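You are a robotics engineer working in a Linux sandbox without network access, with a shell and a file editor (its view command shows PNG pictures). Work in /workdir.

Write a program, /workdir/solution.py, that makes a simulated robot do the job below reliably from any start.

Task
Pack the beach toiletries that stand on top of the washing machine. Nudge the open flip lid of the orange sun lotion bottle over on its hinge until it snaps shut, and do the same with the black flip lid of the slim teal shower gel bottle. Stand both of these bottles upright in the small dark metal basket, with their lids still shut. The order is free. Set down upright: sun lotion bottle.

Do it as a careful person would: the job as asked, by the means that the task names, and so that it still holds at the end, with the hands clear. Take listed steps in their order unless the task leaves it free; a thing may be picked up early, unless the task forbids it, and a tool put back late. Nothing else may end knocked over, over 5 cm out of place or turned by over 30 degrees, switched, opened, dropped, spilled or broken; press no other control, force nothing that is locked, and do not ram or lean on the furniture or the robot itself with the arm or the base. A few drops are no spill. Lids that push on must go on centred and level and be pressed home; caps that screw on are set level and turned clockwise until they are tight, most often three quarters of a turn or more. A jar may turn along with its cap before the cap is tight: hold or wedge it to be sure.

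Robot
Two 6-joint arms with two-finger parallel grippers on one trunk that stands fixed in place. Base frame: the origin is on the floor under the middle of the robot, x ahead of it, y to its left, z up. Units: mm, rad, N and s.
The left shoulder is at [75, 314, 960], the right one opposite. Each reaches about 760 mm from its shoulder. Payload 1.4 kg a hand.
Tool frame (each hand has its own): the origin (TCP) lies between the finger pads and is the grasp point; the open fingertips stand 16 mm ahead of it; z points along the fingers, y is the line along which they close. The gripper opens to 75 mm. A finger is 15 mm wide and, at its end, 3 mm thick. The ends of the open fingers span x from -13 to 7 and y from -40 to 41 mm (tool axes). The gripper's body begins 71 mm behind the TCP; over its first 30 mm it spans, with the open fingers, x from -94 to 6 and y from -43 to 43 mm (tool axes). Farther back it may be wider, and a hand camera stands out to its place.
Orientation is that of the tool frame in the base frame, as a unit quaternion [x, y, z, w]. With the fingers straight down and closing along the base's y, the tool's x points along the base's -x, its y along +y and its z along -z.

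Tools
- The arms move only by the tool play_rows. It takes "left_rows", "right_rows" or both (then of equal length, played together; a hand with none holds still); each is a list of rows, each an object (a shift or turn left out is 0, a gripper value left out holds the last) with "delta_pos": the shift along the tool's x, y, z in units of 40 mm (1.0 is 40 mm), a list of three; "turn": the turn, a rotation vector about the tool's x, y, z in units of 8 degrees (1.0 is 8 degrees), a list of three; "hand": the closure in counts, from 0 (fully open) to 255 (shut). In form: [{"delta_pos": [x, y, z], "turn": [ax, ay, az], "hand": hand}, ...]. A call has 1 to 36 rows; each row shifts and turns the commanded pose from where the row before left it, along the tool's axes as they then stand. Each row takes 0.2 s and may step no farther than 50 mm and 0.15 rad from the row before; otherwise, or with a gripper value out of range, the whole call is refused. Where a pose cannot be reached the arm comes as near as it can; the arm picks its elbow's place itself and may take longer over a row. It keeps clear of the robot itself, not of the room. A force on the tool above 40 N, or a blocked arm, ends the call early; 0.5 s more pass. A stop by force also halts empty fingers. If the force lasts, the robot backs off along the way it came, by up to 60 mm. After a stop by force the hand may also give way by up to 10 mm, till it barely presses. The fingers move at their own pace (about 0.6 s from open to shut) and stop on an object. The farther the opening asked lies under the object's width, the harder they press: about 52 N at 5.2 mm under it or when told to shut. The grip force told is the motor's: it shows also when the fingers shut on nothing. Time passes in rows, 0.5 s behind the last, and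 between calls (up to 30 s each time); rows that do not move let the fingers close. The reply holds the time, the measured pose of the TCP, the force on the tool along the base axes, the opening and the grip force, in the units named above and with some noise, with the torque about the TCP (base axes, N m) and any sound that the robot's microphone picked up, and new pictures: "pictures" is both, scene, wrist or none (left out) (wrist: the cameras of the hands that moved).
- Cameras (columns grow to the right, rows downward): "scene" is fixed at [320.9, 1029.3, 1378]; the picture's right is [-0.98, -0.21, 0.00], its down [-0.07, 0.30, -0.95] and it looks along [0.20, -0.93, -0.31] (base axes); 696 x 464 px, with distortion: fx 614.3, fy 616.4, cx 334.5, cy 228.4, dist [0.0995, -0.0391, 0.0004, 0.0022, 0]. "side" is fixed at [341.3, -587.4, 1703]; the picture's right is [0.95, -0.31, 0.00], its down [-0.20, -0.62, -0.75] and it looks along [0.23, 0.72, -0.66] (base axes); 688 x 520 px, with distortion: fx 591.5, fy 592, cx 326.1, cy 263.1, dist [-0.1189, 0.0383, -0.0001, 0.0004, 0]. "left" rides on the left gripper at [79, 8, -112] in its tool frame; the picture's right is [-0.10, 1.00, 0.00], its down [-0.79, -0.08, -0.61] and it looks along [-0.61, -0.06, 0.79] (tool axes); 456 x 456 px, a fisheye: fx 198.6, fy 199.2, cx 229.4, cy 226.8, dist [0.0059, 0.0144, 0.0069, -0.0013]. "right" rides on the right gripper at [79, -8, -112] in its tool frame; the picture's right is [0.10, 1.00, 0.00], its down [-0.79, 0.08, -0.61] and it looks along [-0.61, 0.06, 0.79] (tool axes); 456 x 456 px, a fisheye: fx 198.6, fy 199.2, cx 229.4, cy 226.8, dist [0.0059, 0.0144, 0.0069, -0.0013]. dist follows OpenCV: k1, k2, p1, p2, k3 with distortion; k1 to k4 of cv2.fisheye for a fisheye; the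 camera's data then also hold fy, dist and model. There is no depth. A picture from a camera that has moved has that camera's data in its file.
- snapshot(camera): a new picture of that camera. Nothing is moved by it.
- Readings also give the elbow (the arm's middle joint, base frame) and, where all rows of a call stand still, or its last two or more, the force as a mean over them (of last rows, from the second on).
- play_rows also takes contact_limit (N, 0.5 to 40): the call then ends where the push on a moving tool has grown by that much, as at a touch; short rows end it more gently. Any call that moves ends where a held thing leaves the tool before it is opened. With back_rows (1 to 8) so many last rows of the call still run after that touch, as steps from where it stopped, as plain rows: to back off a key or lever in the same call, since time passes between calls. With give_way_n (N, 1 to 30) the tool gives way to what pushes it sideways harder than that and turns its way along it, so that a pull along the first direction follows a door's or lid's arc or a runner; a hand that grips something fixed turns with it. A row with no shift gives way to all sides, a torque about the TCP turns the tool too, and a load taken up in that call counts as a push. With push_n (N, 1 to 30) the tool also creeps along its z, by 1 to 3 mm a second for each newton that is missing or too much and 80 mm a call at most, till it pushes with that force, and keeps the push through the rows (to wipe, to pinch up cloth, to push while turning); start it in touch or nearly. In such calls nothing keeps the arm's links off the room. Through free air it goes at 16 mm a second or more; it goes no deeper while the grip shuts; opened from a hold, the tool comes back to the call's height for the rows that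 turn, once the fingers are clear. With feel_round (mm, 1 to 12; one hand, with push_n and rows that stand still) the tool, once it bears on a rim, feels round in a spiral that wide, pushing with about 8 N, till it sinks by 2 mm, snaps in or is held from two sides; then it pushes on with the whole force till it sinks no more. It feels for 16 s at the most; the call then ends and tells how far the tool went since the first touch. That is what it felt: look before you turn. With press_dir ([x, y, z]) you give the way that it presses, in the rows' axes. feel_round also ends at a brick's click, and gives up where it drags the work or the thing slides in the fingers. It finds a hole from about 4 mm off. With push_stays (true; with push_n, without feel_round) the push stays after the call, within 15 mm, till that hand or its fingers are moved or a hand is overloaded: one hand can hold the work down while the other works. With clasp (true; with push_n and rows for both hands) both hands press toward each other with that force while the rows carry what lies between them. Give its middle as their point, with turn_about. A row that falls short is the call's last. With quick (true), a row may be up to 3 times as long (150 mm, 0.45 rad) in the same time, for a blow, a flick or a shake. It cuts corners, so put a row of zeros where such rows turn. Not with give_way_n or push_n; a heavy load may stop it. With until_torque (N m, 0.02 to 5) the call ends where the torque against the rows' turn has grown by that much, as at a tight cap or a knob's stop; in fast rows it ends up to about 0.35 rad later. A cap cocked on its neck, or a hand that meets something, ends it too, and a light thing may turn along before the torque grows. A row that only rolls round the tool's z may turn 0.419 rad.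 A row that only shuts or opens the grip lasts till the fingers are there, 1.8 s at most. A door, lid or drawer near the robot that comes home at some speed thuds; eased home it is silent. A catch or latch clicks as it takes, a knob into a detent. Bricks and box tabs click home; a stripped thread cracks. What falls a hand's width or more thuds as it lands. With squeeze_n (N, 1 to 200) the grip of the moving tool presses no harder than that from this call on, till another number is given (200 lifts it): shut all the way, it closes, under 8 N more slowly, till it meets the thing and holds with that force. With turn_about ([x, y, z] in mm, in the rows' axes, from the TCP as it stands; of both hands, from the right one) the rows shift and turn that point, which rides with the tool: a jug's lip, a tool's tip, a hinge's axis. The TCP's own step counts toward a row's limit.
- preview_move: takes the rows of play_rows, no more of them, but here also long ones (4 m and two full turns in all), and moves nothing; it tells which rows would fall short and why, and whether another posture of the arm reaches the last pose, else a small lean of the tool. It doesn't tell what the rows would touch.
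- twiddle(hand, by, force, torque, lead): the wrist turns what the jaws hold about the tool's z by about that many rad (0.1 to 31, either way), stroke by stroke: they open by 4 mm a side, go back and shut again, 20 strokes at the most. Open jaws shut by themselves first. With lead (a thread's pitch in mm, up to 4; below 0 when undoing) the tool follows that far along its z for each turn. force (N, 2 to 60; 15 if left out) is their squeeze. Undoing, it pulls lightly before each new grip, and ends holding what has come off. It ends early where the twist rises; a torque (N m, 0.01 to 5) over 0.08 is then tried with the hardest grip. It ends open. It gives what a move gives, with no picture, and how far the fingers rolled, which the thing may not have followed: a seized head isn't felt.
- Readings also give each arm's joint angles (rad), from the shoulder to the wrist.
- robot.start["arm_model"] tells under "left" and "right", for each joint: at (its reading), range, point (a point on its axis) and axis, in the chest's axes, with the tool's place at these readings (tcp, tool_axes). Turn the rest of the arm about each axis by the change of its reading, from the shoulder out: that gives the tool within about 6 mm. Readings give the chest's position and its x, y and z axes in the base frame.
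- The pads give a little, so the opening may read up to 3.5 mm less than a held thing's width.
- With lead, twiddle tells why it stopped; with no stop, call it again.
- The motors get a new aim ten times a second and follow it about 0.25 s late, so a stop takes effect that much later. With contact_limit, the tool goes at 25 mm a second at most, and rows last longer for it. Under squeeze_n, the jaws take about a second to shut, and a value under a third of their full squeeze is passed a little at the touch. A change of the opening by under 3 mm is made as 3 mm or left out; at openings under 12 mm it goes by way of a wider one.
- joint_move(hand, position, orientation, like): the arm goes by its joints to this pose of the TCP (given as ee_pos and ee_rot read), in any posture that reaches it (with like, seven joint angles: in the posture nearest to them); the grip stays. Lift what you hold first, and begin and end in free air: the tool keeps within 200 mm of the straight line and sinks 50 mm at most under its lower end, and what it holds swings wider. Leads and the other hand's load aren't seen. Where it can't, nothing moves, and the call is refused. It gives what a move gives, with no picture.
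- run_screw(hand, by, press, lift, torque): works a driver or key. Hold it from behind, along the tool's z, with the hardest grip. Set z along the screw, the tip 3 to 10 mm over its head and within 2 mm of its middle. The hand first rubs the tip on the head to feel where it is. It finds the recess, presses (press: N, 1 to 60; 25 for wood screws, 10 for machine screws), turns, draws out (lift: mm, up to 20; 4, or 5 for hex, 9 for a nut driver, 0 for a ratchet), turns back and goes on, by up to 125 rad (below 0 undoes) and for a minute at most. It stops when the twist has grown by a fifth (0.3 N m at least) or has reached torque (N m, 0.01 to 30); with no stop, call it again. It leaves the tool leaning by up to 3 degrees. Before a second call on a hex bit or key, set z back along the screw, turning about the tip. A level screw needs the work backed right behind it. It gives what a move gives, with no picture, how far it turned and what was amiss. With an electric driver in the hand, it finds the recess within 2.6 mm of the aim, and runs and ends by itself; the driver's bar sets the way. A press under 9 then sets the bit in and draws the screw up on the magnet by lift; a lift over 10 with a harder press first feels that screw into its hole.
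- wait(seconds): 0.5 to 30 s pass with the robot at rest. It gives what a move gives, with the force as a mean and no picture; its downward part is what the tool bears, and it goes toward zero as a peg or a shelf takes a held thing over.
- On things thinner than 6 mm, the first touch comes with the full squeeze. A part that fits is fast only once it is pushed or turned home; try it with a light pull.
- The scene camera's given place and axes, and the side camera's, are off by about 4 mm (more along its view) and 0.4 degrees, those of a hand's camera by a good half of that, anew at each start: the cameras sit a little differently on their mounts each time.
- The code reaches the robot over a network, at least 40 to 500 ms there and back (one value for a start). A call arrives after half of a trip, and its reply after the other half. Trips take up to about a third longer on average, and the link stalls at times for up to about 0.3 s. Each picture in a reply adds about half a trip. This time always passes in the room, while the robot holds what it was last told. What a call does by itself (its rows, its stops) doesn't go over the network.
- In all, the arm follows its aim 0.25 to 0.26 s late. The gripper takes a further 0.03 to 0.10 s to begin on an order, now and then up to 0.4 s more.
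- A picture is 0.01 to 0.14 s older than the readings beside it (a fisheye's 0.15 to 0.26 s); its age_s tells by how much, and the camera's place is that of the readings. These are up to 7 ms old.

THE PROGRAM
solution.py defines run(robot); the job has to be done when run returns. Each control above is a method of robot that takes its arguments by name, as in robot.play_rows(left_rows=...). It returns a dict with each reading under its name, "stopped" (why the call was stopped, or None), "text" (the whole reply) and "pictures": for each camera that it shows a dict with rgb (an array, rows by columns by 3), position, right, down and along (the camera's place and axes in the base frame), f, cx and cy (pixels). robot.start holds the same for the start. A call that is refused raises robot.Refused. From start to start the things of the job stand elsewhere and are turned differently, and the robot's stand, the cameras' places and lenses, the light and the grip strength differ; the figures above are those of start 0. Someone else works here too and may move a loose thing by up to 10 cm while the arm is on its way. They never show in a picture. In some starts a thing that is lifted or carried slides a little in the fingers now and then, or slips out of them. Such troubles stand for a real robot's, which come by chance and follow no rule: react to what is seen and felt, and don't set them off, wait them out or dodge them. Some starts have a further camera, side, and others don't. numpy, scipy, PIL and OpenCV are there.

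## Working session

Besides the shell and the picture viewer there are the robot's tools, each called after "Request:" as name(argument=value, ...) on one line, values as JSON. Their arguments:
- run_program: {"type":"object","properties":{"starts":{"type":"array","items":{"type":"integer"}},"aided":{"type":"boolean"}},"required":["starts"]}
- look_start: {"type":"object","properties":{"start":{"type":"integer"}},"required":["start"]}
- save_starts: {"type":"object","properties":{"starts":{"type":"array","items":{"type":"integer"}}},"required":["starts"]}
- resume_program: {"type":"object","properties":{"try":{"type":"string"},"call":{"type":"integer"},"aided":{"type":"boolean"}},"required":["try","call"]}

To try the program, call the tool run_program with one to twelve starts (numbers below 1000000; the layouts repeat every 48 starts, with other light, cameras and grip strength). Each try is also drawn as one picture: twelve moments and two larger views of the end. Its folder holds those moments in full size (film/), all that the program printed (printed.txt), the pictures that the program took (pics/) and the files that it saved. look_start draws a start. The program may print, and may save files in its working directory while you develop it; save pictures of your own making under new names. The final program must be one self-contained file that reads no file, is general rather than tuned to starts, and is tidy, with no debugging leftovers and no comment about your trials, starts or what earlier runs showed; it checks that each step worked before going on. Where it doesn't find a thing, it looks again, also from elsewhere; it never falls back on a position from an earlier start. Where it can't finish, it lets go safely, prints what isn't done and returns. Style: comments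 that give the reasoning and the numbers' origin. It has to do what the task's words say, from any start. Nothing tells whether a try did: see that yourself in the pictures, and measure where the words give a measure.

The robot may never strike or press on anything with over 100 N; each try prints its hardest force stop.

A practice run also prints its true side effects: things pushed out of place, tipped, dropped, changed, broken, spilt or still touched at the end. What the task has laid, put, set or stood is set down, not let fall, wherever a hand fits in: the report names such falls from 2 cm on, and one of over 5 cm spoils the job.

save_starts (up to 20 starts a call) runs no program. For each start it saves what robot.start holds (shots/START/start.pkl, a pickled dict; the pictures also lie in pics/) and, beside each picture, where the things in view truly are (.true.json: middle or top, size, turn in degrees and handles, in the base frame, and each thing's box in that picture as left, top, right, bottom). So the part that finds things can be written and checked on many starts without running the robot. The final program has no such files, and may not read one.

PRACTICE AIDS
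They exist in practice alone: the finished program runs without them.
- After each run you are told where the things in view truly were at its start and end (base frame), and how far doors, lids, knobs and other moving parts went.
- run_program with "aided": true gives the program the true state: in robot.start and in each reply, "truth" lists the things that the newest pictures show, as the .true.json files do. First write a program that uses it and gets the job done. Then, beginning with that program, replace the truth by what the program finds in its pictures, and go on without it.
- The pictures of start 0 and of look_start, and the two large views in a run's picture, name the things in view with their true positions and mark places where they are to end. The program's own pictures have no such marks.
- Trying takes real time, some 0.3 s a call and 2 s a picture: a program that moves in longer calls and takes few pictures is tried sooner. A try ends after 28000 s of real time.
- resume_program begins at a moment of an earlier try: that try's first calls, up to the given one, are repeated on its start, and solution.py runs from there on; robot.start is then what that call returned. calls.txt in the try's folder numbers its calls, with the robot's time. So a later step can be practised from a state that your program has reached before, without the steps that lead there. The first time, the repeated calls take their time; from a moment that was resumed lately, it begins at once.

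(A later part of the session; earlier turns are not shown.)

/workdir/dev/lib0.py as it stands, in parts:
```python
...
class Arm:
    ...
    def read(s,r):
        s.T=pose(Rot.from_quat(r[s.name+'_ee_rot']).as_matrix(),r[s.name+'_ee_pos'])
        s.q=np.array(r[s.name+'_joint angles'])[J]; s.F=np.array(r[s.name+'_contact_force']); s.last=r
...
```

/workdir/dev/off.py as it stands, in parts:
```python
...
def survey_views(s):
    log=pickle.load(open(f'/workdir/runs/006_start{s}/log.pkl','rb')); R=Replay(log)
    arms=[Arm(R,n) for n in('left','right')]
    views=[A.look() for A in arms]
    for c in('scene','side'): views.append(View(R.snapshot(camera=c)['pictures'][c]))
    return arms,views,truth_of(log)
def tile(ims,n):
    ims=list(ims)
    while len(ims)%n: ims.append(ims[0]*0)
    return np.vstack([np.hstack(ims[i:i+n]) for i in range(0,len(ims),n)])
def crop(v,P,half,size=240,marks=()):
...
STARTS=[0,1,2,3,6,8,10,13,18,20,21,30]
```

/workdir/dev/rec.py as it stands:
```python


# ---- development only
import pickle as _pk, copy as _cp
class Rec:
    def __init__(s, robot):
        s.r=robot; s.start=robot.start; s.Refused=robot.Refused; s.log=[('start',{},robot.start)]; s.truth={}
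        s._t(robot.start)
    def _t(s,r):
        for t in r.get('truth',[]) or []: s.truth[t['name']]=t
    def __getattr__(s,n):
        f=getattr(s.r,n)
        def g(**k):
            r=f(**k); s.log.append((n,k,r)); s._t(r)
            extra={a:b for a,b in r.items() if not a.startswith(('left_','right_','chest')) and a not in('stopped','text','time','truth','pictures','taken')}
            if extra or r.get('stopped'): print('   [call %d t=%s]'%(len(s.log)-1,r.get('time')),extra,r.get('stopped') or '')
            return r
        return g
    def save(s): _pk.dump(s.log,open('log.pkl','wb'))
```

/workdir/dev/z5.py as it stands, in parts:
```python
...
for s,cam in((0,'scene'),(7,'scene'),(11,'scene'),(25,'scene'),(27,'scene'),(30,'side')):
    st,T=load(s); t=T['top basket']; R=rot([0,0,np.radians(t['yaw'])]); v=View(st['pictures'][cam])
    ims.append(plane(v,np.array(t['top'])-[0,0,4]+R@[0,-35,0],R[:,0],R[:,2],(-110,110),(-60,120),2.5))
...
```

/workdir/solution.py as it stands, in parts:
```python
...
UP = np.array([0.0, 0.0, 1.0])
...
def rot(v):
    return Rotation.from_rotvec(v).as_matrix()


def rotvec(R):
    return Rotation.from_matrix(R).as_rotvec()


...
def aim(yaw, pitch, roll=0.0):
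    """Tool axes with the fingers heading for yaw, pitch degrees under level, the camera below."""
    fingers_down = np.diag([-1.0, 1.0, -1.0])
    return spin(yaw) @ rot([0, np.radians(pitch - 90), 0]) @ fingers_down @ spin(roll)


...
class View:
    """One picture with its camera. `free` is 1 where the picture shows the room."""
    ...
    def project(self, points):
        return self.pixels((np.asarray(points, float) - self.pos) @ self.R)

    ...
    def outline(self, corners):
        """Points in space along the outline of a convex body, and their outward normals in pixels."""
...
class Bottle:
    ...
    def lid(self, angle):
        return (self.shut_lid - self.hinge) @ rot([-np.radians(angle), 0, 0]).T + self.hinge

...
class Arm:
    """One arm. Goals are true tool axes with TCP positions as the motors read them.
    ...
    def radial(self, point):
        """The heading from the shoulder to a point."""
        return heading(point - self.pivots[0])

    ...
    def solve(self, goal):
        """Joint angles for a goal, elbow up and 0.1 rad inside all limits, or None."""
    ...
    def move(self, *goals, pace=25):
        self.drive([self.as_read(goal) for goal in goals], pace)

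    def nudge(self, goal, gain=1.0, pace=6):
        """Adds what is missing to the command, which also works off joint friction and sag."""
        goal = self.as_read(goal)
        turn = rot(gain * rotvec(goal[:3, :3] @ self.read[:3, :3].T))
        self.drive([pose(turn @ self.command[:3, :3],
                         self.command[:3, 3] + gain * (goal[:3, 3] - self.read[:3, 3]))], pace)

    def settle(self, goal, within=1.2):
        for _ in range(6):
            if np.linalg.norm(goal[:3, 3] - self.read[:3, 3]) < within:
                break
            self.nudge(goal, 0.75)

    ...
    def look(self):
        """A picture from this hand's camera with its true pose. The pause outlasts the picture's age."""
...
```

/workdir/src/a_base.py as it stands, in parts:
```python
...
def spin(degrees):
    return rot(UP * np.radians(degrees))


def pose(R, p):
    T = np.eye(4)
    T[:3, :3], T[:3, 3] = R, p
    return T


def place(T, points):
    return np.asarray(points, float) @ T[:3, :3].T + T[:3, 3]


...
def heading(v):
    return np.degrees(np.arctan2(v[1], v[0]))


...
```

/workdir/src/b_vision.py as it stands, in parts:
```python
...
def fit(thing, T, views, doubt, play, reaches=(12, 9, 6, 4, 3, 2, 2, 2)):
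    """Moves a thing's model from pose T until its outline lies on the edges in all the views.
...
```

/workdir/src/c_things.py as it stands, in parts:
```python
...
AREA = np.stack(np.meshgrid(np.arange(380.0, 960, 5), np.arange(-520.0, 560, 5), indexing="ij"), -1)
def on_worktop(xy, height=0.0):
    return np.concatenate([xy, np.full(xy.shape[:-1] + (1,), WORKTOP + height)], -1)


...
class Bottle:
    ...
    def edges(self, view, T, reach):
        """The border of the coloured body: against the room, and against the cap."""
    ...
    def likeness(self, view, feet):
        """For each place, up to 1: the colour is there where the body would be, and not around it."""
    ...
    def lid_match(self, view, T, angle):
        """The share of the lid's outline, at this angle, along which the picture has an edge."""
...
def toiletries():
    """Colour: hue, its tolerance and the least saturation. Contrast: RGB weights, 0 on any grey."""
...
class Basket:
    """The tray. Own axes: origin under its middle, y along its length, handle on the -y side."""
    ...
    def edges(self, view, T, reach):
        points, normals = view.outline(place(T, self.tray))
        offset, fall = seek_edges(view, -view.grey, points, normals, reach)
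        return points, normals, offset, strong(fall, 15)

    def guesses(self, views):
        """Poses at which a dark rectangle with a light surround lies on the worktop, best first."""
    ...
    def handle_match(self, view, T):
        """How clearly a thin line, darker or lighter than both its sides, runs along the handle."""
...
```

View /workdir/dev/m1.png

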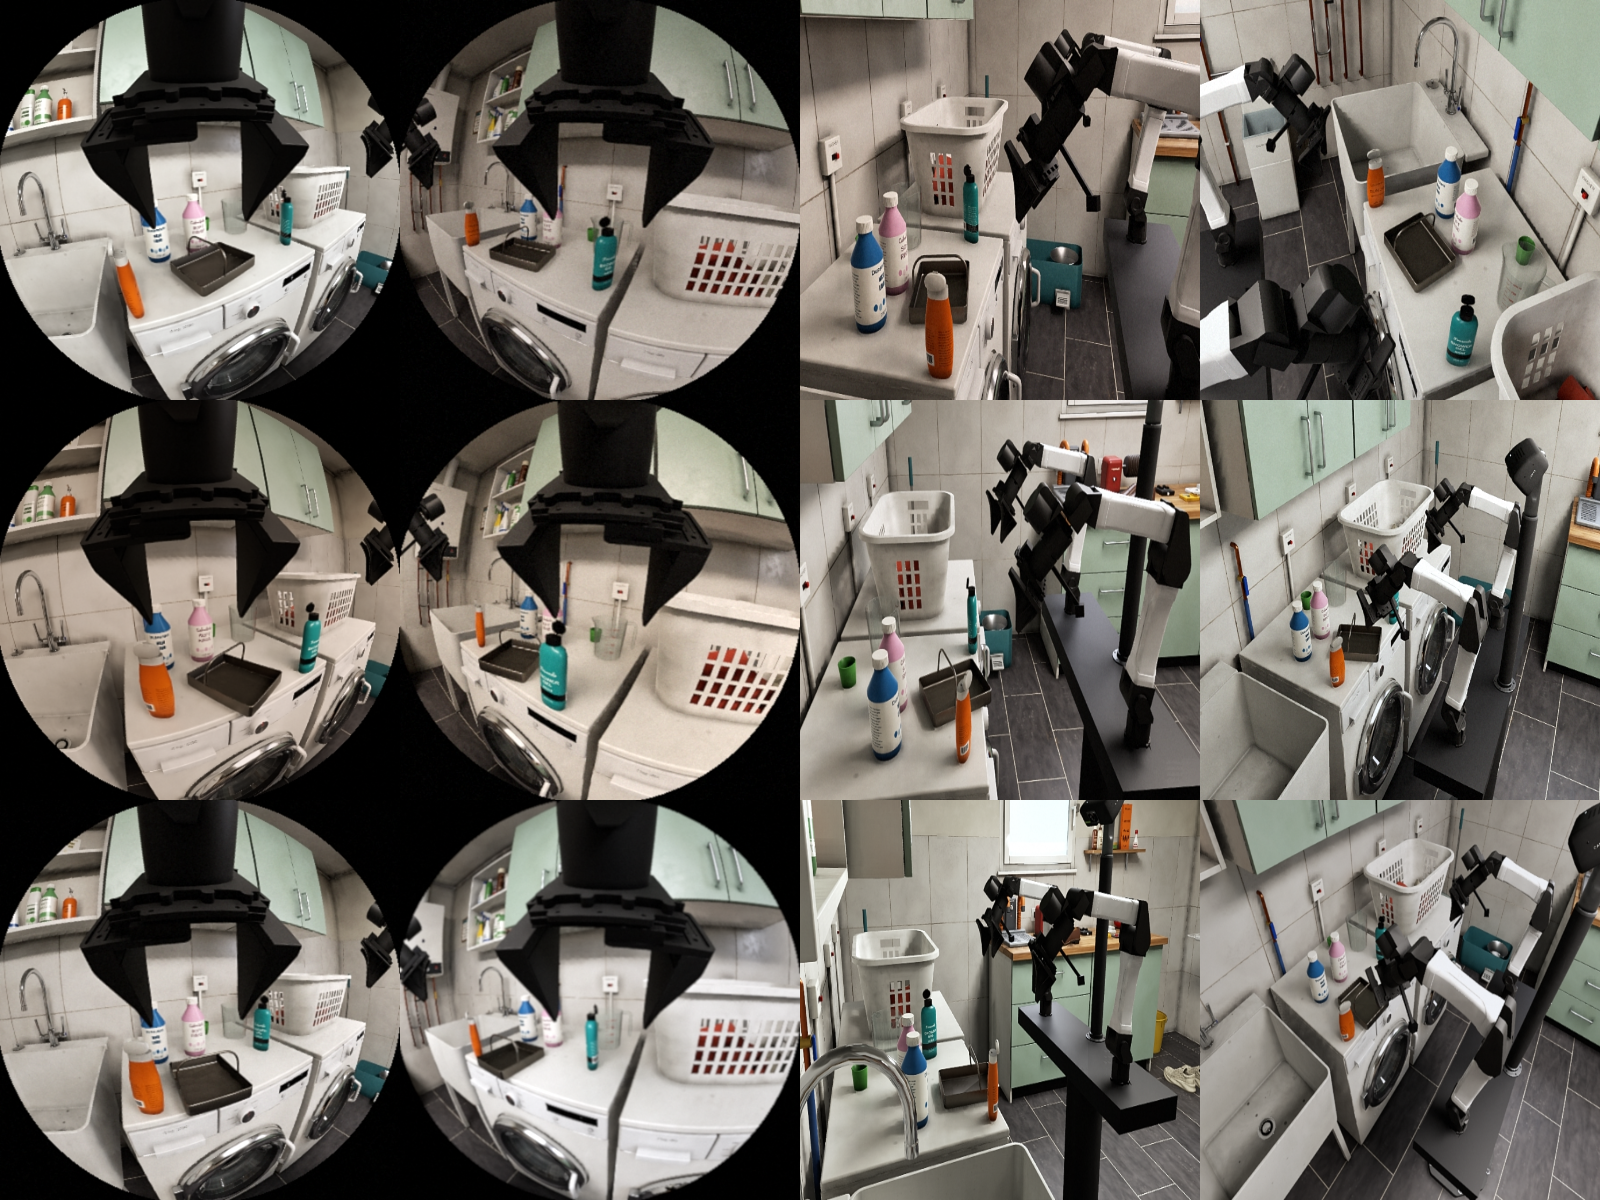

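```bash
cd /workdir/dev; cat > t2.py <<'EOF'
from off import *
import time
def wrap(a,m=360): return (a+m/2)%m-m/2
for s in STARTS:
    arms,views,T=survey_views(s)
    for use in ([0,1,2,3],[0,1,2],[0,1]):
        vs=[views[i] for i in use]; play=[8 if v.fisheye else 4 for v in vs]
        out=f'{s:2d} {len(use)}v '
        for b in toiletries():
            t0=time.time()
            tr=T[b.name]; c=np.array(tr['centre'])
            feet=on_worktop(AREA)
            sc=sum(np.clip(b.likeness(v,feet),0,1) for v in vs)
            k=np.unravel_index(sc.argmax(),sc.shape); g=feet[k]
            res=[]
            for yaw in (0,45,90,135):
                Tf,per,sh=fit(b,pose(spin(yaw),g),vs,[15,15,3,.3,.3,40],play)
                res.append((sh.sum(),Tf,per,sh))
            res.sort(key=lambda r:-r[0]); _,Tf,per,sh=res[0]
            yaw=heading(Tf[:3,0])
            lm=[[b.lid_match(v,P@pose(spin(f),[0,0,0]),80) for v,P in zip(vs,per)] for f in(0,180)]
            ok=abs(wrap(yaw-tr['yaw']))<90
            good,bad=(lm[0],lm[1]) if ok else (lm[1],lm[0])
            out+=f"| g{(g-c)[:2].round()} f{(Tf[:3,3]-[c[0],c[1],850]).round()} y{wrap(yaw-tr['yaw'],180):4.0f} sh{(sh*10).round().astype(int)} lid{((np.array(good)-bad)*100).round().astype(int)} "
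        print(out,f'{time.time()-t0:.1f}s')
EOF
python t2.py
```

```text
 0 4v | g[-3. -3.] f[2. 0. 1.] y   2 sh[8 6 6 7] lid[45 18 47 51] | g[-12.  -3.] f[ 3. -3. -1.] y   0 sh[7 8 7 7] lid[33 57 35 67]  0.3s
 0 3v | g[ 2. -3.] f[ 2. -0.  0.] y   3 sh[8 7 6] lid[37 21 36] | g[-12.   2.] f[ 3. -9. -0.] y   1 sh[7 7 7] lid[45 55 52]  0.3s
 0 2v | g[ 2. -3.] f[ 4. -1. -0.] y   3 sh[8 7] lid[41 20] | g[-12.  -3.] f[ 3. -7. -0.] y   1 sh[7 7] lid[35 71]  0.2s
 1 4v | g[4. 7.] f[-1.  6.  1.] y  -2 sh[7 7 8 4] lid[56 50 32 66] | g[ 7. -4.] f[2. 6. 0.] y   0 sh[5 7 8 7] lid[79 43 50 70]  0.4s
 1 3v | g[4. 7.] f[-1.  7.  2.] y  -2 sh[7 7 8] lid[43 50 26] | g[ 7. -4.] f[3. 4. 1.] y   1 sh[6 7 7] lid[68 59 64]  0.3s
 1 2v | g[4. 7.] f[3. 4. 1.] y  -2 sh[7 7] lid[47 46] | g[2. 6.] f[ 5. -4.  1.] y   2 sh[7 7] lid[68 48]  0.2s
 2 4v | g[-2. -3.] f[ 5.  3. -1.] y   0 sh[9 6 7 7] lid[25 36 32 56] | g[  6. -10.] f[ 7. -1. -2.] y  -0 sh[6 6 6 7] lid[25 32 62 54]  0.4s
 2 3v | g[3. 2.] f[ 8.  3. -2.] y   0 sh[7 7 7] lid[44 41 29] | g[ 6. -5.] f[10. -5. -3.] y  -0 sh[6 6 7] lid[42 35 70]  0.3s
 2 2v | g[-12.  -3.] f[ 2.  1. -2.] y   3 sh[7 7] lid[36 19] | g[ 6. -5.] f[ 6. -3. -2.] y   5 sh[7 6] lid[ 4 56]  0.2s
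 3 4v | g[3. 0.] f[ 2.  2. -2.] y   1 sh[7 6 7 9] lid[16 20 60 40] | g[ 8. -3.] f[ 4. -3. -3.] y   0 sh[7 6 6 3] lid[57 -5 83  6]  0.4s
 3 3v | g[3. 0.] f[ 6.  4. -1.] y   1 sh[7 5 7] lid[14 23 62] | g[ 8. -3.] f[ 7. -1. -2.] y  -0 sh[7 6 6] lid[49  8 65]  0.3s
 3 2v | g[3. 0.] f[4. 2. 0.] y  -2 sh[8 6] lid[16 14] | g[ 8. -3.] f[ 6. -1. -0.] y   0 sh[7 6] lid[ 58 -12]  0.2s
 6 4v | g[7. 0.] f[7. 3. 0.] y   1 sh[8 5 8 7] lid[40 39 36 40] | g[-3. -6.] f[ 7. -5. -1.] y   2 sh[5 7 7 7] lid[51 40 45 53]  0.4s
 6 3v | g[7. 0.] f[ 8.  5. -0.] y   1 sh[7 7 8] lid[32 42 42] | g[-3. -6.] f[ 6. -4. -1.] y   2 sh[5 7 7] lid[55 38 50]  0.3s
 6 2v | g[ 7. -5.] f[13.  1. -0.] y  -2 sh[8 7] lid[25 39] | g[-3. -6.] f[ 8. -8.  1.] y   2 sh[6 7] lid[52 45]  0.2s
 8 4v | g[-4. -2.] f[-4.  3. -0.] y  -1 sh[5 7 8 8] lid[22  9 27  6] | g[-5. 11.] f[-4.  2. -1.] y  -1 sh[4 7 6 7] lid[-1 49 55 64]  0.4s
 8 3v | g[1. 8.] f[-3.  5. -0.] y  -1 sh[4 7 8] lid[17 14 34] | g[-5. -4.] f[-5.  0. -1.] y  -1 sh[4 7 6] lid[ 4 62 41]  0.3s
 8 2v | g[1. 8.] f[ 8.  7. -1.] y  -3 sh[6 8] lid[11 17] | g[25. -4.] f[15. -3.  0.] y  -1 sh[2 7] lid[27 47]  0.2s
10 4v | g[ 1. -8.] f[ 3.  3. -0.] y  -0 sh[7 8 8 0] lid[39 41 39 14] | g[-1. -3.] f[ 4.  2. -1.] y  -1 sh[6 6 6 5] lid[ 1 45 64 48]  0.4s
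10 3v | g[ 1. -8.] f[ 3.  3. -0.] y  -0 sh[7 8 9] lid[36 50 34] | g[-1. -3.] f[ 5. -3. -1.] y  -0 sh[7 6 6] lid[ 0 41 70]  0.3s
10 2v | g[ 6. -3.] f[5. 1. 0.] y  -0 sh[7 9] lid[31 44] | g[-1. -3.] f[ 5. -4.  0.] y  -5 sh[6 6] lid[38 25]  0.2s
13 4v | g[ 0. -7.] f[ 6. -3. -2.] y   1 sh[7 7 8 7] lid[40 33 32 34] | g[ 4. -4.] f[ 7. -7. -3.] y  -2 sh[8 6 6 6] lid[67  9 60 35]  0.4s
13 3v | g[-5. -7.] f[ 6. -1. -2.] y   1 sh[7 7 7] lid[40 36 46] | g[ 4. -4.] f[ 7. -4. -3.] y  -1 sh[8 5 6] lid[41 22 62]  0.3s
13 2v | g[-5. -2.] f[ 8. -0. -2.] y   0 sh[8 6] lid[35 49] | g[ 4. -4.] f[ 9. -4. -2.] y  -5 sh[8 7] lid[65 22]  0.2s
18 4v | g[8. 0.] f[ 6. -3. -2.] y  -2 sh[8 4 7 7] lid[19 15 61 36] | g[13.  3.] f[11. -8. -2.] y  -1 sh[8 4 6 5] lid[60 43 83 59]  0.4s
18 3v | g[8. 0.] f[11.  3. -1.] y  -2 sh[7 4 7] lid[24 16 56] | g[13.  3.] f[14. -3. -1.] y   1 sh[8 4 6] lid[75 72 71]  0.3s
18 2v | g[ 3. -5.] f[ 4. -1.  0.] y  -4 sh[7 4] lid[22 22] | g[-2. -2.] f[11. -3.  0.] y  -1 sh[8 4] lid[61 47]  0.2s
20 4v | g[-1.  6.] f[ 1. -2. -2.] y   1 sh[6 8 9 9] lid[ 9 17 53 14] | g[-7. -3.] f[ 3. -9. -4.] y   1 sh[7 6 7 8] lid[52 31 50 49]  0.3s
20 3v | g[4. 6.] f[ 4. -2. -2.] y   3 sh[5 7 8] lid[22 11 54] | g[-7. -3.] f[  5. -10.  -3.] y   1 sh[7 5 7] lid[52 38 52]  0.3s
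20 2v | g[4. 6.] f[ 9.  5. -2.] y   4 sh[7 9] lid[19 20] | g[-7. -3.] f[ 7. -4. -2.] y  -1 sh[7 6] lid[58 28]  0.2s
21 4v | g[ -5. -15.] f[-1. -5.  0.] y   1 sh[8 6 7 7] lid[38 25 30 54] | g[5. 7.] f[ 4. -1.  1.] y   1 sh[7 6 6 0] lid[67 57 47 16]  0.3s
21 3v | g[ -5. -15.] f[ 2. -1.  1.] y   0 sh[8 7 7] lid[38 29 43] | g[5. 7.] f[ 3. -2.  1.] y   1 sh[7 6 6] lid[64 44 41]  0.3s
21 2v | g[  0. -15.] f[ 8. -2.  0.] y  -3 sh[8 8] lid[37 29] | g[15. -8.] f[10. -5.  0.] y   3 sh[7 6] lid[64 33]  0.2s
30 4v | g[-10. -11.] f[-5. -1.  1.] y  -1 sh[7 7 5 7] lid[-9 33  5 79] | g[-10.   7.] f[-3.  2. -1.] y   1 sh[5 7 7 6] lid[32 61 37 82]  0.4s
30 3v | g[5. 4.] f[1. 4. 0.] y  -1 sh[6 7 6] lid[ 4 33 -7] | g[5. 2.] f[ 2.  1. -0.] y   1 sh[5 8 8] lid[44 49 40]  0.3s
30 2v | g[ 5. -6.] f[ 7. -1.  1.] y  -1 sh[7 8] lid[ 8 33] | g[5. 2.] f[ 7. -4.  1.] y   1 sh[5 8] lid[26 56]  0.2s
```

```bash
cd /workdir/dev; cat > t3.py <<'EOF'
from off import *
import time
def wrap(a,m=360): return (a+m/2)%m-m/2
ims=[]
for s in STARTS:
    arms,views,T=survey_views(s)
    out=f'{s:2d} '
    for use in ([0,1,2,3],[0,1,2],[0,1]):
        vs=[views[i] for i in use]; play=[8 if v.fisheye else 4 for v in vs]
        b=Basket(); t0=time.time()
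        tr=T['top basket']; c=np.array(tr['top'])
        res=[]
        G=b.guesses(vs)
        for g in [G[0],G[0]@pose(spin(90),[0,0,0]),G[1],G[2]]:
            Tf,per,sh=fit(b,g,vs,[15,15,3,.3,.3,20],play)
            res.append((sh.sum(),Tf,per,sh))
        res.sort(key=lambda r:-r[0]); _,Tf,per,sh=res[0]
        yaw=heading(Tf[:3,0])
        lm=[[b.handle_match(v,P@pose(spin(f),[0,0,0])) for v,P in zip(vs,per)] for f in(0,180)]
        ok=abs(wrap(yaw-tr['yaw']))<90
        good,bad=(lm[0],lm[1]) if ok else (lm[1],lm[0])
        out+=f"| f{(Tf[:3,3]-[c[0],c[1],850]).round().astype(int)} y{wrap(yaw-tr['yaw'],180):3.0f} sh{(sh*10).round().astype(int)} h{((np.array(good)-bad)*100).round().astype(int)} "
        if len(use)==4 and s in(0,3,8,30):
            for v,P in zip(vs,per):
                if not ok: P=P@pose(spin(180),[0,0,0])
                ims.append(crop(v,c,170,300,[(b.edges(v,P,2)[0],(0,255,0)),(place(P,b.handle),(0,0,255))]))
    print(out,f'{time.time()-t0:.1f}s')
cv2.imwrite('m1.png',tile(ims,4))
EOF
python t3.py
```

```text
 0 | f[ 5  0 -3] y -1 sh[8 8 5 7] h[79 58 45 75] | f[ 5 -6 -1] y -1 sh[8 8 5] h[79 58 44] | f[ 8 -1 -1] y -1 sh[8 8] h[79 58]  0.1s
 1 | f[7 3 0] y  0 sh[7 9 8 2] h[74 57 74 18] | f[4 5 0] y  0 sh[7 9 8] h[73 57 74] | f[ 9 -3  0] y  0 sh[8 9] h[72 59]  0.1s
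 2 | f[ 7  6 -3] y  0 sh[8 7 4 4] h[41 52 51 64] | f[11 -4 -4] y  0 sh[8 7 5] h[40 52 66] | f[ 6  1 -2] y -0 sh[8 7] h[40 55]  0.1s
 3 | f[ 7 -5 -6] y -1 sh[9 7 6 7] h[62 39 54 41] | f[ 9 -3 -4] y -1 sh[9 8 6] h[64 38 53] | f[ 9  4 -1] y -0 sh[9 8] h[66 38]  0.1s
 6 | f[ 6 -9 -2] y -0 sh[7 9 1 6] h[48 46  7 83] | f[ 5 -7 -2] y -0 sh[7 9 2] h[52 46 14] | f[ 9 -3  0] y -0 sh[7 9] h[51 46]  0.1s
 8 | f[-2 -3 -5] y -0 sh[8 9 5 7] h[33 26 45 79] | f[-2 -2 -3] y -1 sh[8 9 6] h[31 27 48] | f[11  4 -3] y -0 sh[9 9] h[32 26]  0.1s
10 | f[ 4  0 -3] y  0 sh[6 9 5 2] h[81 66 65  7] | f[ 6 -3 -3] y  0 sh[6 9 5] h[81 67 66] | f[ 6  0 -1] y -0 sh[6 8] h[78 66]  0.1s
13 | f[10 -8 -5] y -0 sh[8 8 4 6] h[60 72 44 60] | f[12 -6 -4] y -1 sh[9 8 3] h[61 72 35] | f[14 -2 -3] y -0 sh[9 8] h[63 72]  0.1s
18 | f[10 -6 -5] y  1 sh[7 7 5 5] h[33 61 97  4] | f[12 -1 -3] y  1 sh[7 8 5] h[38 62 97] | f[11  2 -1] y  1 sh[ 7 10] h[36 63]  0.1s
20 | f[ 6  0 -2] y -0 sh[7 9 3 4] h[83 38 35 57] | f[10  3 -1] y -0 sh[7 9 3] h[84 37 34] | f[ 9  1 -3] y -0 sh[8 9] h[83 38]  0.1s
21 | f[  1 -11  -2] y -0 sh[9 8 4 6] h[44 44 41 24] | f[11 -7 -2] y  0 sh[9 8 3] h[43 43  3] | f[12 -1 -1] y  0 sh[9 9] h[44 41]  0.1s
30 | f[ 8  3 -4] y  0 sh[8 9 9 4] h[44 57 62 24] | f[ 6  4 -1] y  0 sh[8 9 8] h[45 61 64] | f[12 -5  0] y -0 sh[ 8 10] h[44 55]  0.1s
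```

View /workdir/dev/m1.png

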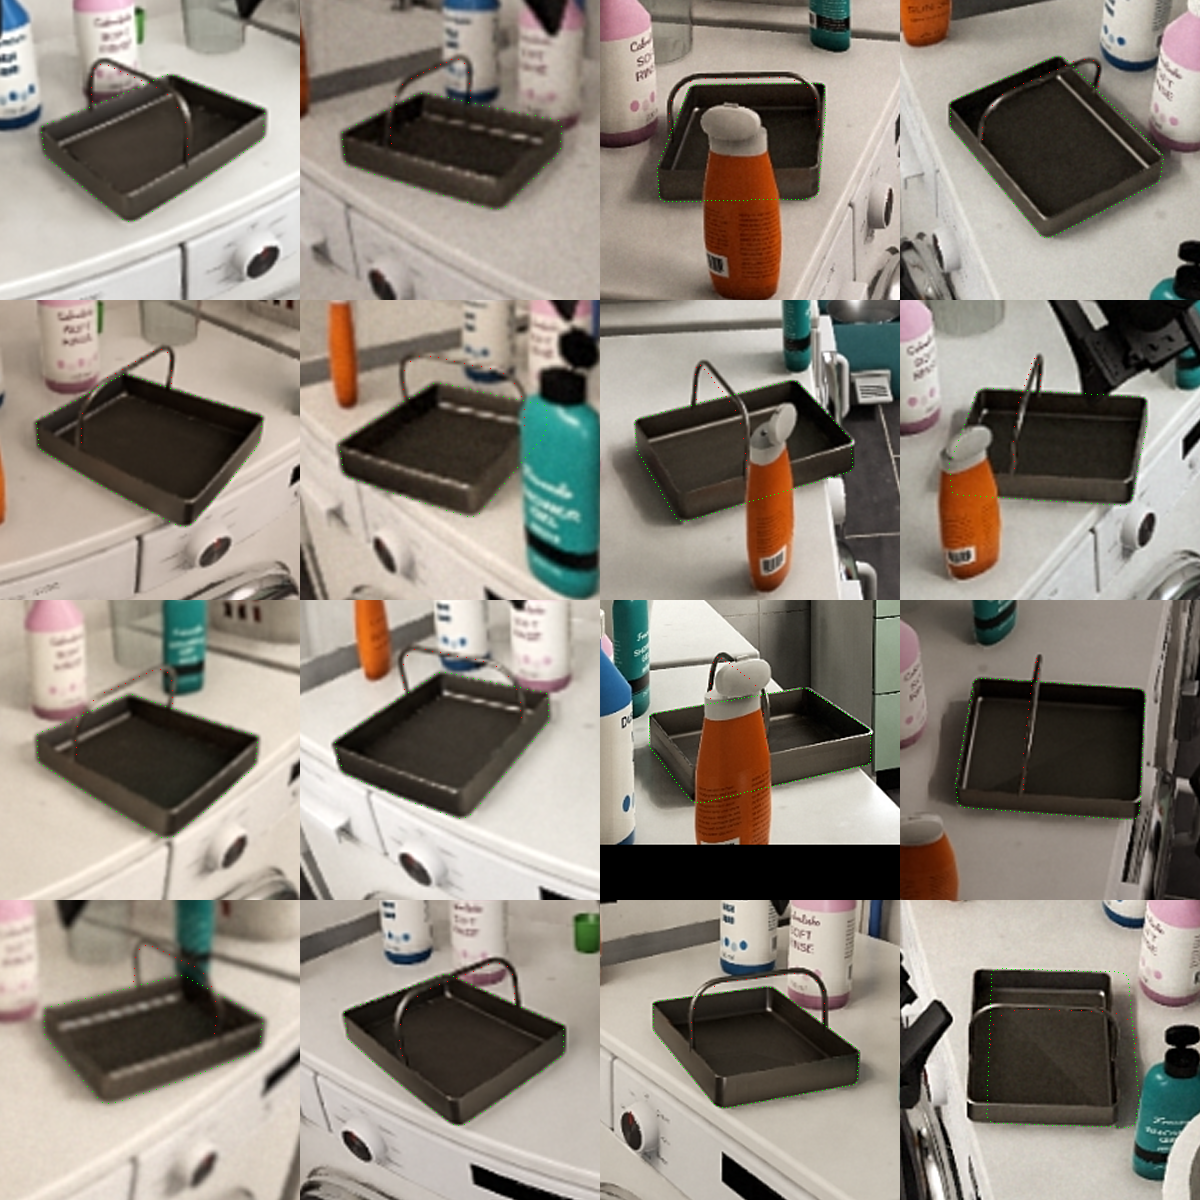

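```bash
cd /workdir; python - <<'EOF'
import re
s=open('dev/rec.py').read()
s=s.replace("a not in('stopped','text','time','truth','pictures','taken')}","a not in('stopped','text','time','truth','pictures','taken') and 'joints allow' not in a}")
open('dev/rec.py','w').write(s)
EOF
cat > dev/e5.py <<'EOF'
def wrap(a,m=360): return (a+m/2)%m-m/2
LID={'sun lotion bottle':'orange sun lotion bottle flip lid','shower gel bottle':'teal shower gel bottle flip lid'}
def run(robot):
    robot=Rec(robot)
    try: main(robot)
    finally: robot.save()
def main(robot):
    arms={n:Arm(robot,n) for n in('left','right')}
    def lookout(A): return pose(aim(-20*A.side,45),[400,260*A.side,1120])
    for A in arms.values():
        p=A.read[:3,3]
        A.move(pose(A.read[:3,:3],[min(p[0],330),p[1]*0.5+150*A.side,980]),lookout(A))
    vs=[A.look() for A in arms.values()]
    for c in('scene','side'): vs.append(View(robot.snapshot(camera=c)['pictures'][c]))
    play=[8 if v.fisheye else 4 for v in vs]
    for b in toiletries():
        A=arms[b.hand]
        def st(tag):
            t=robot.truth[b.name]
            print(tag,'read',A.read[:3,3].round(1),'cmd-read',(A.command[:3,3]-A.read[:3,3]).round(),'F',A.force.round(),'lid',robot.truth[LID[b.name]]['now'],'tilt',t['tilt'],t['centre'][:2])
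        def err(tag,T):
            t=robot.truth[b.name]
            print(tag,'err',(T[:3,3]-[*t['centre'][:2],850]).round(1),'yaw',round(wrap(heading(T[:3,0])-t['yaw']),1),'twist',np.degrees(rotvec(A.twist)).round(1))
        feet=on_worktop(AREA)
        sc=sum(np.clip(b.likeness(v,feet),0,1) for v in vs)
        g=feet[np.unravel_index(sc.argmax(),sc.shape)]
        T,per,sh=max((fit(b,pose(spin(yaw),g),vs,[15,15,3,.3,.3,40],play) for yaw in(0,45,90,135)),key=lambda r:r[2].sum())
        f=max((0,180),key=lambda f:sum(b.lid_match(v,P@pose(spin(f),[0,0,0]),80) for v,P in zip(vs,per)))
        T=pose(spin(heading(T[:3,0])+f),per[0 if b.hand=='left' else 1][:3,3])
        err('survey',T)
        yaw=A.radial(T[:3,3])
        if b.hand=='right': yaw=min(yaw,10)
        d=spin(yaw)[:,0]
        A.move(pose(aim(yaw,25),T[:3,3]-110*d+UP*(b.height+50)))
        v=A.look(); T,_,sh=fit(b,T,[v],[12,12,8,.3,.3,3],.1); err(f'standoff {sh}',T)
        print('lid',[round(b.lid_match(v,T@pose(spin(f),[0,0,0]),80),2) for f in(0,180)])
        PAD=np.array([7,0,-28.])
        def at(local,tilt):
            # underside tilted about the hinge: tilt>0 = high at the lid's front
            R=rot(-T[:3,0]*np.radians(tilt))@aim(yaw,3)
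            return pose(R,place(T,local)-R@PAD)
        H=b.height
        g=at([0,18,H+55],6); print('ik',A.solve(g)); A.move(g); A.settle(g,2)
        v=A.look(); T,_,sh=fit(b,T,[v],[8,8,8,.3,.3,2],.1); err(f'hover {sh}',T)
        g=at([0,18,H+40],6); A.settle(g,1.5); st('ready')
        for k in np.linspace(0,1,8)[1:]:
            A.nudge(at([0,18-30*k,H+40-29*k],6-9*k)); st(f'fold{k:.1f}')
        for k in range(10):
            g=at([0,-12,H+8],-3); g[2,3]=A.read[2,3]-4
            A.nudge(g); st('press')
            if 'click' in robot.log[-1][2]['text'] or A.force[2]>30: break
        print(robot.log[-1][2]['text'][-300:])
        A.move(at([0,-12,H+45],0),pace=10); st('up')
        A.look()
        A.move(pose(aim(yaw,25),T[:3,3]-110*d+UP*(b.height+50)))
        A.look()
        A.move(lookout(A))
EOF
cat src/[a-d]*.py dev/rec.py dev/e5.py > solution.py
```

```text
(no output)
```

Request:
run_program(starts=[0], aided=true)

```text
start 0: the program ran to its end; ended at 82 s after 79 calls; force stops 0; side effects: none; picture: runs/007_start0/film.png
truly, at the start (base frame, mm): orange sun lotion bottle flip lid middle [593.0, 368.0, 1016.0], turned to 80.0 degrees (shut 0.0, open 150.0); teal shower gel bottle flip lid middle [674.0, -169.0, 1036.0], turned to 80.0 degrees (shut 0.0, open 150.0); sun lotion bottle middle [593.0, 353.0, 926.0], turned 2.0 degrees; top basket top [673.0, 124.0, 854.0], turned -166.0 degrees; shower gel bottle middle [667.0, -182.0, 936.0], turned -28.0 degrees; washing machine start button middle [544.0, -175.0, 760.0], slid to -0.0 (shut 0.0, open 2.0); tumble dryer water tank middle [598.0, -362.0, 768.0], slid to 0.0 (shut 0.0, open 200.0); tumble dryer program dial middle [516.0, -545.0, 776.0], turned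 to 0.0 degrees (shut 0.0, open 315.0); washing machine power button middle [544.0, -70.0, 760.0], slid to -0.0 (shut 0.0, open 2.0); washing machine program dial middle [536.0, 85.0, 776.0], turned to 0.0 degrees (shut 0.0, open 315.0); tumble dryer power button middle [524.0, -700.0, 760.0], slid to -0.0 (shut 0.0, open 2.0)
truly, at the end (base frame, mm): orange sun lotion bottle flip lid middle [593.0, 368.0, 1016.0], turned to 80.0 degrees (shut 0.0, open 150.0); teal shower gel bottle flip lid middle [674.0, -169.0, 1036.0], turned to 80.0 degrees (shut 0.0, open 150.0); sun lotion bottle middle [593.0, 353.0, 926.0], turned 2.0 degrees; top basket top [673.0, 124.0, 854.0], turned -166.0 degrees; shower gel bottle middle [667.0, -182.0, 936.0], turned -28.0 degrees; washing machine start button middle [544.0, -175.0, 760.0], slid to -0.0 (shut 0.0, open 2.0); wire basket middle [673.0, 124.0, 902.0], turned -166.0 degrees; washing machine program dial middle [536.0, 85.0, 776.0], turned to 0.0 degrees (shut 0.0, open 315.0); washing machine soap drawer middle [627.0, 266.0, 770.0], slid to 0.0 (shut 0.0, open 200.0); tumble dryer water tank middle [598.0, -362.0, 768.0], slid to 0.0 (shut 0.0, open 200.0); washing machine power button middle [544.0, -70.0, 760.0], slid to -0.0 (shut 0.0, open 2.0); laundry liquid bottle cap middle [830.0, 250.0, 1043.0], turned -90.0 degrees
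truly, parts that move: orange sun lotion bottle flip lid turns from 0 (shut) to 150 (open) degrees: 80 at the start, 80 to 80 on the way, 80 at the end; teal shower gel bottle flip lid turns from 0 (shut) to 150 (open) degrees: 80 at the start, 80 to 80 on the way, 80 at the end; washing machine start button slides from 0 (shut) to 2 (open) mm: -0 at the start, -0 to -0 on the way, -0 at the end; tumble dryer water tank slides from 0 (shut) to 200 (open) mm: 0 at the start, 0 to 0 on the way, 0 at the end; tumble dryer program dial turns from 0 (shut) to 315 (open) degrees: 0 at the start, 0 to 0 on the way, 0 at the end; washing machine power button slides from 0 (shut) to 2 (open) mm: -0 at the start, -0 to -0 on the way, -0 at the end; washing machine program dial turns from 0 (shut) to 315 (open) degrees: 0 at the start, 0 to 0 on the way, 0 at the end; tumble dryer power button slides from 0 (shut) to 2 (open) mm: -0 at the start, -0 to -0 on the way, -0 at the end
 ] yaw 0.2 twist [ 1.3 -1.3  0.7]
lid [np.float64(0.51), np.float64(0.07)]
ik [ 0.22379545  0.64836646  1.24977505 -0.18680933  1.60483659 -0.08717451]
hover [0.32857143] err [ 3.5 -1.  -9.1] yaw 0.1 twist [ 0.9 -1.4  0.2]
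ready read [ 707.2 -161.4 1054.3] cmd-read [-1.  1. -3.] F [2. 1. 1.] lid 80.0 tilt 0 [667.0, -182.0]
fold0.1 read [ 704.8 -162.8 1041.6] cmd-read [-0. -2.  8.] F [10.  3.  0.] lid 80.0 tilt 0 [667.0, -182.0]
fold0.3 read [ 704.5 -170.4 1047.2] cmd-read [-2. -2.  9.] F [9. 2. 1.] lid 80.0 tilt 0 [667.0, -182.0]
fold0.4 read [ 701.3 -174.7 1044.7] cmd-read [-2. -1. 10.] F [6. 2. 1.] lid 80.0 tilt 0 [667.0, -182.0]
fold0.6 read [ 699.4 -178.  1042. ] cmd-read [-2. -1.  9.] F [6. 0. 0.] lid 80.0 tilt 0 [667.0, -182.0]
fold0.7 read [ 696.6 -180.8 1037.3] cmd-read [-1. -2. 10.] F [ 6.  2. -0.] lid 80.0 tilt 0 [667.0, -182.0]
fold0.9 read [ 694.9 -186.2 1033.4] cmd-read [-1. -2. 10.] F [ 7.  2. -1.] lid 80.0 tilt 0 [667.0, -182.0]
fold1.0 read [ 693.1 -189.4 1029.3] cmd-read [-2. -2. 11.] F [ 7.  2. -1.] lid 80.0 tilt 0 [667.0, -182.0]
press read [ 692.4 -189.5 1029.2] cmd-read [-1. -2.  7.] F [10.  3. -1.] lid 80.0 tilt 0 [667.0, -182.0]
press read [ 692.5 -189.6 1028.8] cmd-read [-1. -2.  3.] F [3. 1. 0.] lid 80.0 tilt 0 [667.0, -182.0]
press read [ 692.5 -190.7 1027.4] cmd-read [-0. -1.  1.] F [3. 0. 1.] lid 80.0 tilt 0 [667.0, -182.0]
press read [ 692.4 -189.5 1027.3] cmd-read [ 0. -1. -3.] F [0. 0. 1.] lid 80.0 tilt 0 [667.0, -182.0]
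press read [ 692.4 -189.3 1027.5] cmd-read [ 1. -1. -7.] F [-0. -0.  2.] lid 80.0 tilt 0 [667.0, -182.0]
press read [ 693.1 -190.  1023.4] cmd-read [ 1. -0. -7.] F [-2. -0.  1.] lid 80.0 tilt 0 [667.0, -182.0]
press read [ 693.6 -189.2 1020.2] cmd-read [-0. -1. -8.] F [3. 1. 2.] lid 80.0 tilt 0 [667.0, -182.0]
press read [ 692.7 -190.2 1016.4] cmd-read [ 0. -0. -8.] F [1. 0. 2.] lid 80.0 tilt 0 [667.0, -182.0]
press read [ 693.  -189.2 1011.9] cmd-read [ 0. -0. -8.] F [-0.  1.  2.] lid 80.0 tilt 0 [667.0, -182.0]
press read [ 693.2 -189.4 1008.4] cmd-read [-0. -1. -8.] F [0. 1. 2.] lid 80.0 tilt 0 [667.0, -182.0]
dth: 75.0
right_grasp_force: 0.0
right_joint angles: [0.162, 0.637, 0.0, 1.618, -0.639, 1.541, 0.038]
right_elbow: [235.1, -270.8, 1171.9]
right joints allow a turn about the tool's z of: [1.92, -2.094]
chest position: [0.0, 0.1, 960.1]
chest axes: [[1.0, 0.0, 0.0], [0.0, 1.0, 0.0], [0.0, 0.0, 1.0]]
up read [ 694.  -190.6 1050.7] cmd-read [-1.  1. 13.] F [ 0.  0. -2.] lid 80.0 tilt 0 [667.0, -182.0]
```

```bash
cd /workdir; sed -i 's/        d=spin(yaw)\[:,0\]/        d=spin(yaw)[:,0]; A.grip(0)/' dev/e5.py
cat >> dev/rec.py <<'EOF'
DBG=[]
def dbg(v,b,T,angle=None,tag=''):
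    im=np.ascontiguousarray(v.rgb[:,:,::-1]); k=2
    im=cv2.resize(im,None,fx=k,fy=k,interpolation=cv2.INTER_CUBIC)
    marks=[(b.edges(v,T,2)[0],(0,255,0))]
    if angle is not None: marks.append((v.outline(place(T,b.lid(angle)))[0],(0,0,255)))
    for pts,col in marks:
        for q in v.project(pts)*k+(k-1)/2: cv2.circle(im,(int(round(q[0])),int(round(q[1]))),1,col,-1)
    im=np.ascontiguousarray(im[::-1,::-1]); cv2.putText(im,tag,(5,25),0,0.8,(0,255,255),2)
    cv2.imwrite('dbg%02d.jpg'%len(DBG),im); DBG.append(tag)
EOF
sed -i "s/err(f'standoff {sh}',T)/err(f'standoff {sh}',T); dbg(v,b,T,80)/; s/err(f'hover {sh}',T)/err(f'hover {sh}',T); dbg(v,b,T,80)/; s/^        A.look()$/        v=A.look(); T2,_,sh=fit(b,T,[v],[8,8,8,.3,.3,2],.1); err(f'after {sh}',T2); dbg(v,b,T2,0)/" dev/e5.py; cat src/[a-d]*.py dev/rec.py dev/e5.py > solution.py
```

```text
(no output)
```

Request:
run_program(starts=[0], aided=true)

```text
start 0: the program ran to its end; ended at 82 s after 78 calls; force stops 0; side effects: none; picture: runs/008_start0/film.png
truly, at the start (base frame, mm): orange sun lotion bottle flip lid middle [593.0, 368.0, 1016.0], turned to 80.0 degrees (shut 0.0, open 150.0); teal shower gel bottle flip lid middle [674.0, -169.0, 1036.0], turned to 80.0 degrees (shut 0.0, open 150.0); sun lotion bottle middle [593.0, 353.0, 926.0], turned 2.0 degrees; top basket top [673.0, 124.0, 854.0], turned -166.0 degrees; shower gel bottle middle [667.0, -182.0, 936.0], turned -28.0 degrees; washing machine start button middle [544.0, -175.0, 760.0], slid to -0.0 (shut 0.0, open 2.0); tumble dryer water tank middle [598.0, -362.0, 768.0], slid to 0.0 (shut 0.0, open 200.0); tumble dryer program dial middle [516.0, -545.0, 776.0], turned to 0.0 degrees (shut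 0.0, open 315.0); washing machine power button middle [544.0, -70.0, 760.0], slid to -0.0 (shut 0.0, open 2.0); washing machine program dial middle [536.0, 85.0, 776.0], turned to 0.0 degrees (shut 0.0, open 315.0); tumble dryer power button middle [524.0, -700.0, 760.0], slid to -0.0 (shut 0.0, open 2.0)
truly, at the end (base frame, mm): orange sun lotion bottle flip lid middle [593.0, 354.0, 1008.0], turned to 8.1 degrees (shut 0.0, open 150.0); teal shower gel bottle flip lid middle [667.0, -182.0, 1028.0], turned to 8.1 degrees (shut 0.0, open 150.0); sun lotion bottle middle [593.0, 353.0, 926.0], turned 1.0 degrees; top basket top [673.0, 124.0, 854.0], turned -166.0 degrees; shower gel bottle middle [667.0, -182.0, 936.0], turned -28.0 degrees; wire basket middle [673.0, 124.0, 902.0], turned -166.0 degrees; washing machine start button middle [544.0, -175.0, 760.0], slid to -0.0 (shut 0.0, open 2.0); washing machine program dial middle [536.0, 85.0, 776.0], turned to 0.0 degrees (shut 0.0, open 315.0); washing machine soap drawer middle [627.0, 266.0, 770.0], slid to 0.0 (shut 0.0, open 200.0); tumble dryer water tank middle [598.0, -362.0, 768.0], slid to 0.0 (shut 0.0, open 200.0); washing machine power button middle [544.0, -70.0, 760.0], slid to -0.0 (shut 0.0, open 2.0); laundry liquid bottle cap middle [830.0, 250.0, 1043.0], turned -90.0 degrees
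truly, parts that move: orange sun lotion bottle flip lid turns from 0 (shut) to 150 (open) degrees: 80 at the start, 7.6 to 80 on the way, 8.1 at the end; teal shower gel bottle flip lid turns from 0 (shut) to 150 (open) degrees: 80 at the start, 7.6 to 80 on the way, 8.1 at the end; washing machine start button slides from 0 (shut) to 2 (open) mm: -0 at the start, -0 to -0 on the way, -0 at the end; tumble dryer water tank slides from 0 (shut) to 200 (open) mm: 0 at the start, 0 to 0 on the way, 0 at the end; tumble dryer program dial turns from 0 (shut) to 315 (open) degrees: 0 at the start, 0 to 0 on the way, 0 at the end; washing machine power button slides from 0 (shut) to 2 (open) mm: -0 at the start, -0 to -0 on the way, -0 at the end; washing machine program dial turns from 0 (shut) to 315 (open) degrees: 0 at the start, 0 to 0 on the way, 0 at the end; tumble dryer power button slides from 0 (shut) to 2 (open) mm: -0 at the start, -0 to -0 on the way, -0 at the end
 [0.39772727] err [ 3.9 -1.3 -8.2] yaw 0.8 twist [ 0.7 -1.3  0.3]
ready read [ 708.  -161.6 1056.4] cmd-read [-0.  0. -3.] F [2. 1. 0.] lid 80.0 tilt 0 [667.0, -182.0]
fold0.1 read [ 707.1 -163.8 1049.5] cmd-read [-2. -2.  1.] F [11.  3.  1.] lid 79.4 tilt 0 [667.0, -182.0]
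fold0.3 read [ 703.8 -170.2 1049. ] cmd-read [-2. -2.  2.] F [11.  2.  1.] lid 65.1 tilt 0 [667.0, -182.0]
fold0.4 read [ 702.3 -174.2 1046.3] cmd-read [-3. -2.  2.] F [6. 2. 0.] lid 50.1 tilt 0 [667.0, -183.0]
fold0.6 read [ 698.9 -178.6 1036.7] cmd-read [-2. -1.  7.] F [ 5.  0. -0.] lid 22.2 tilt 0 [667.0, -182.0]
fold0.7 read [ 697.2 -181.5 1036.5] cmd-read [-2. -1.  9.] F [ 6.  2. -1.] lid 18.7 tilt 0 [667.0, -182.0]
fold0.9 read [ 695.  -184.9 1035.1] cmd-read [-1. -2.  9.] F [6. 2. 0.] lid 13.2 tilt 0 [667.0, -182.0]
fold1.0 read [ 694.  -189.4 1033.5] cmd-read [-2. -2.  6.] F [6. 2. 0.] lid 8.0 tilt 0 [667.0, -182.0]
press read [ 693.9 -189.7 1033. ] cmd-read [-2. -2.  3.] F [-1. -0. -0.] lid 7.9 tilt 0 [667.0, -182.0]
press read [ 693.7 -189.6 1033. ] cmd-read [-3. -2. -1.] F [4. 1. 1.] lid 7.9 tilt 0 [667.0, -182.0]
press read [ 693.4 -189.5 1032.9] cmd-read [-3. -2. -5.] F [ 1.  0. -1.] lid 7.7 tilt 0 [667.0, -182.0]
press read [ 693.4 -190.3 1032.2] cmd-read [-3. -2. -8.] F [-5.  1. -0.] lid 7.6 tilt 0 [667.0, -182.0]
press read [ 693.4 -190.3 1032.1] cmd-read [ -2.  -1. -12.] F [0. 1. 2.] lid 7.6 tilt 0 [667.0, -182.0]
press read [ 693.1 -189.3 1032.1] cmd-read [ -2.  -1. -16.] F [1. 0. 1.] lid 7.6 tilt 0 [667.0, -182.0]
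press read [ 693.3 -189.6 1031.8] cmd-read [ -2.  -1. -20.] F [-4. -1.  1.] lid 7.6 tilt 0 [667.0, -182.0]
press read [ 693.3 -189.3 1032. ] cmd-read [ -2.  -1. -24.] F [-5.  0.  0.] lid 7.6 tilt 0 [667.0, -182.0]
press read [ 693.3 -189.4 1031.6] cmd-read [ -2.  -2. -28.] F [-4.  0.  2.] lid 7.6 tilt 0 [667.0, -182.0]
press read [ 694.4 -189.9 1031.8] cmd-read [ -3.  -1. -32.] F [-3.  1.  3.] lid 7.6 tilt 0 [667.0, -182.0]

right_grasp_force: 37.3
right_joint angles: [0.162, 0.607, 0.0, 1.581, -0.585, 1.541, 0.033]
right_elbow: [229.0, -272.0, 1177.1]
right joints allow a turn about the tool's z of: [1.92, -2.094]
chest position: [-0.1, 0.1, 960.1]
chest axes: [[1.0, 0.0, 0.0001], [0.0, 1.0, 0.0], [-0.0001, 0.0, 1.0]]
up read [ 694.  -189.8 1052.4] cmd-read [-0.  0. 12.] F [-0. -1. -3.] lid 8.1 tilt 0 [667.0, -182.0]
after [0.48101266] err [ 4.8 -2.4 -7.3] yaw 0.7 twist [ 0.6 -1.2  0.2]
after [0.66956522] err [ 5.3 -0.9 -8.8] yaw 0.7 twist [ 0.9 -1.6  0.2]
```

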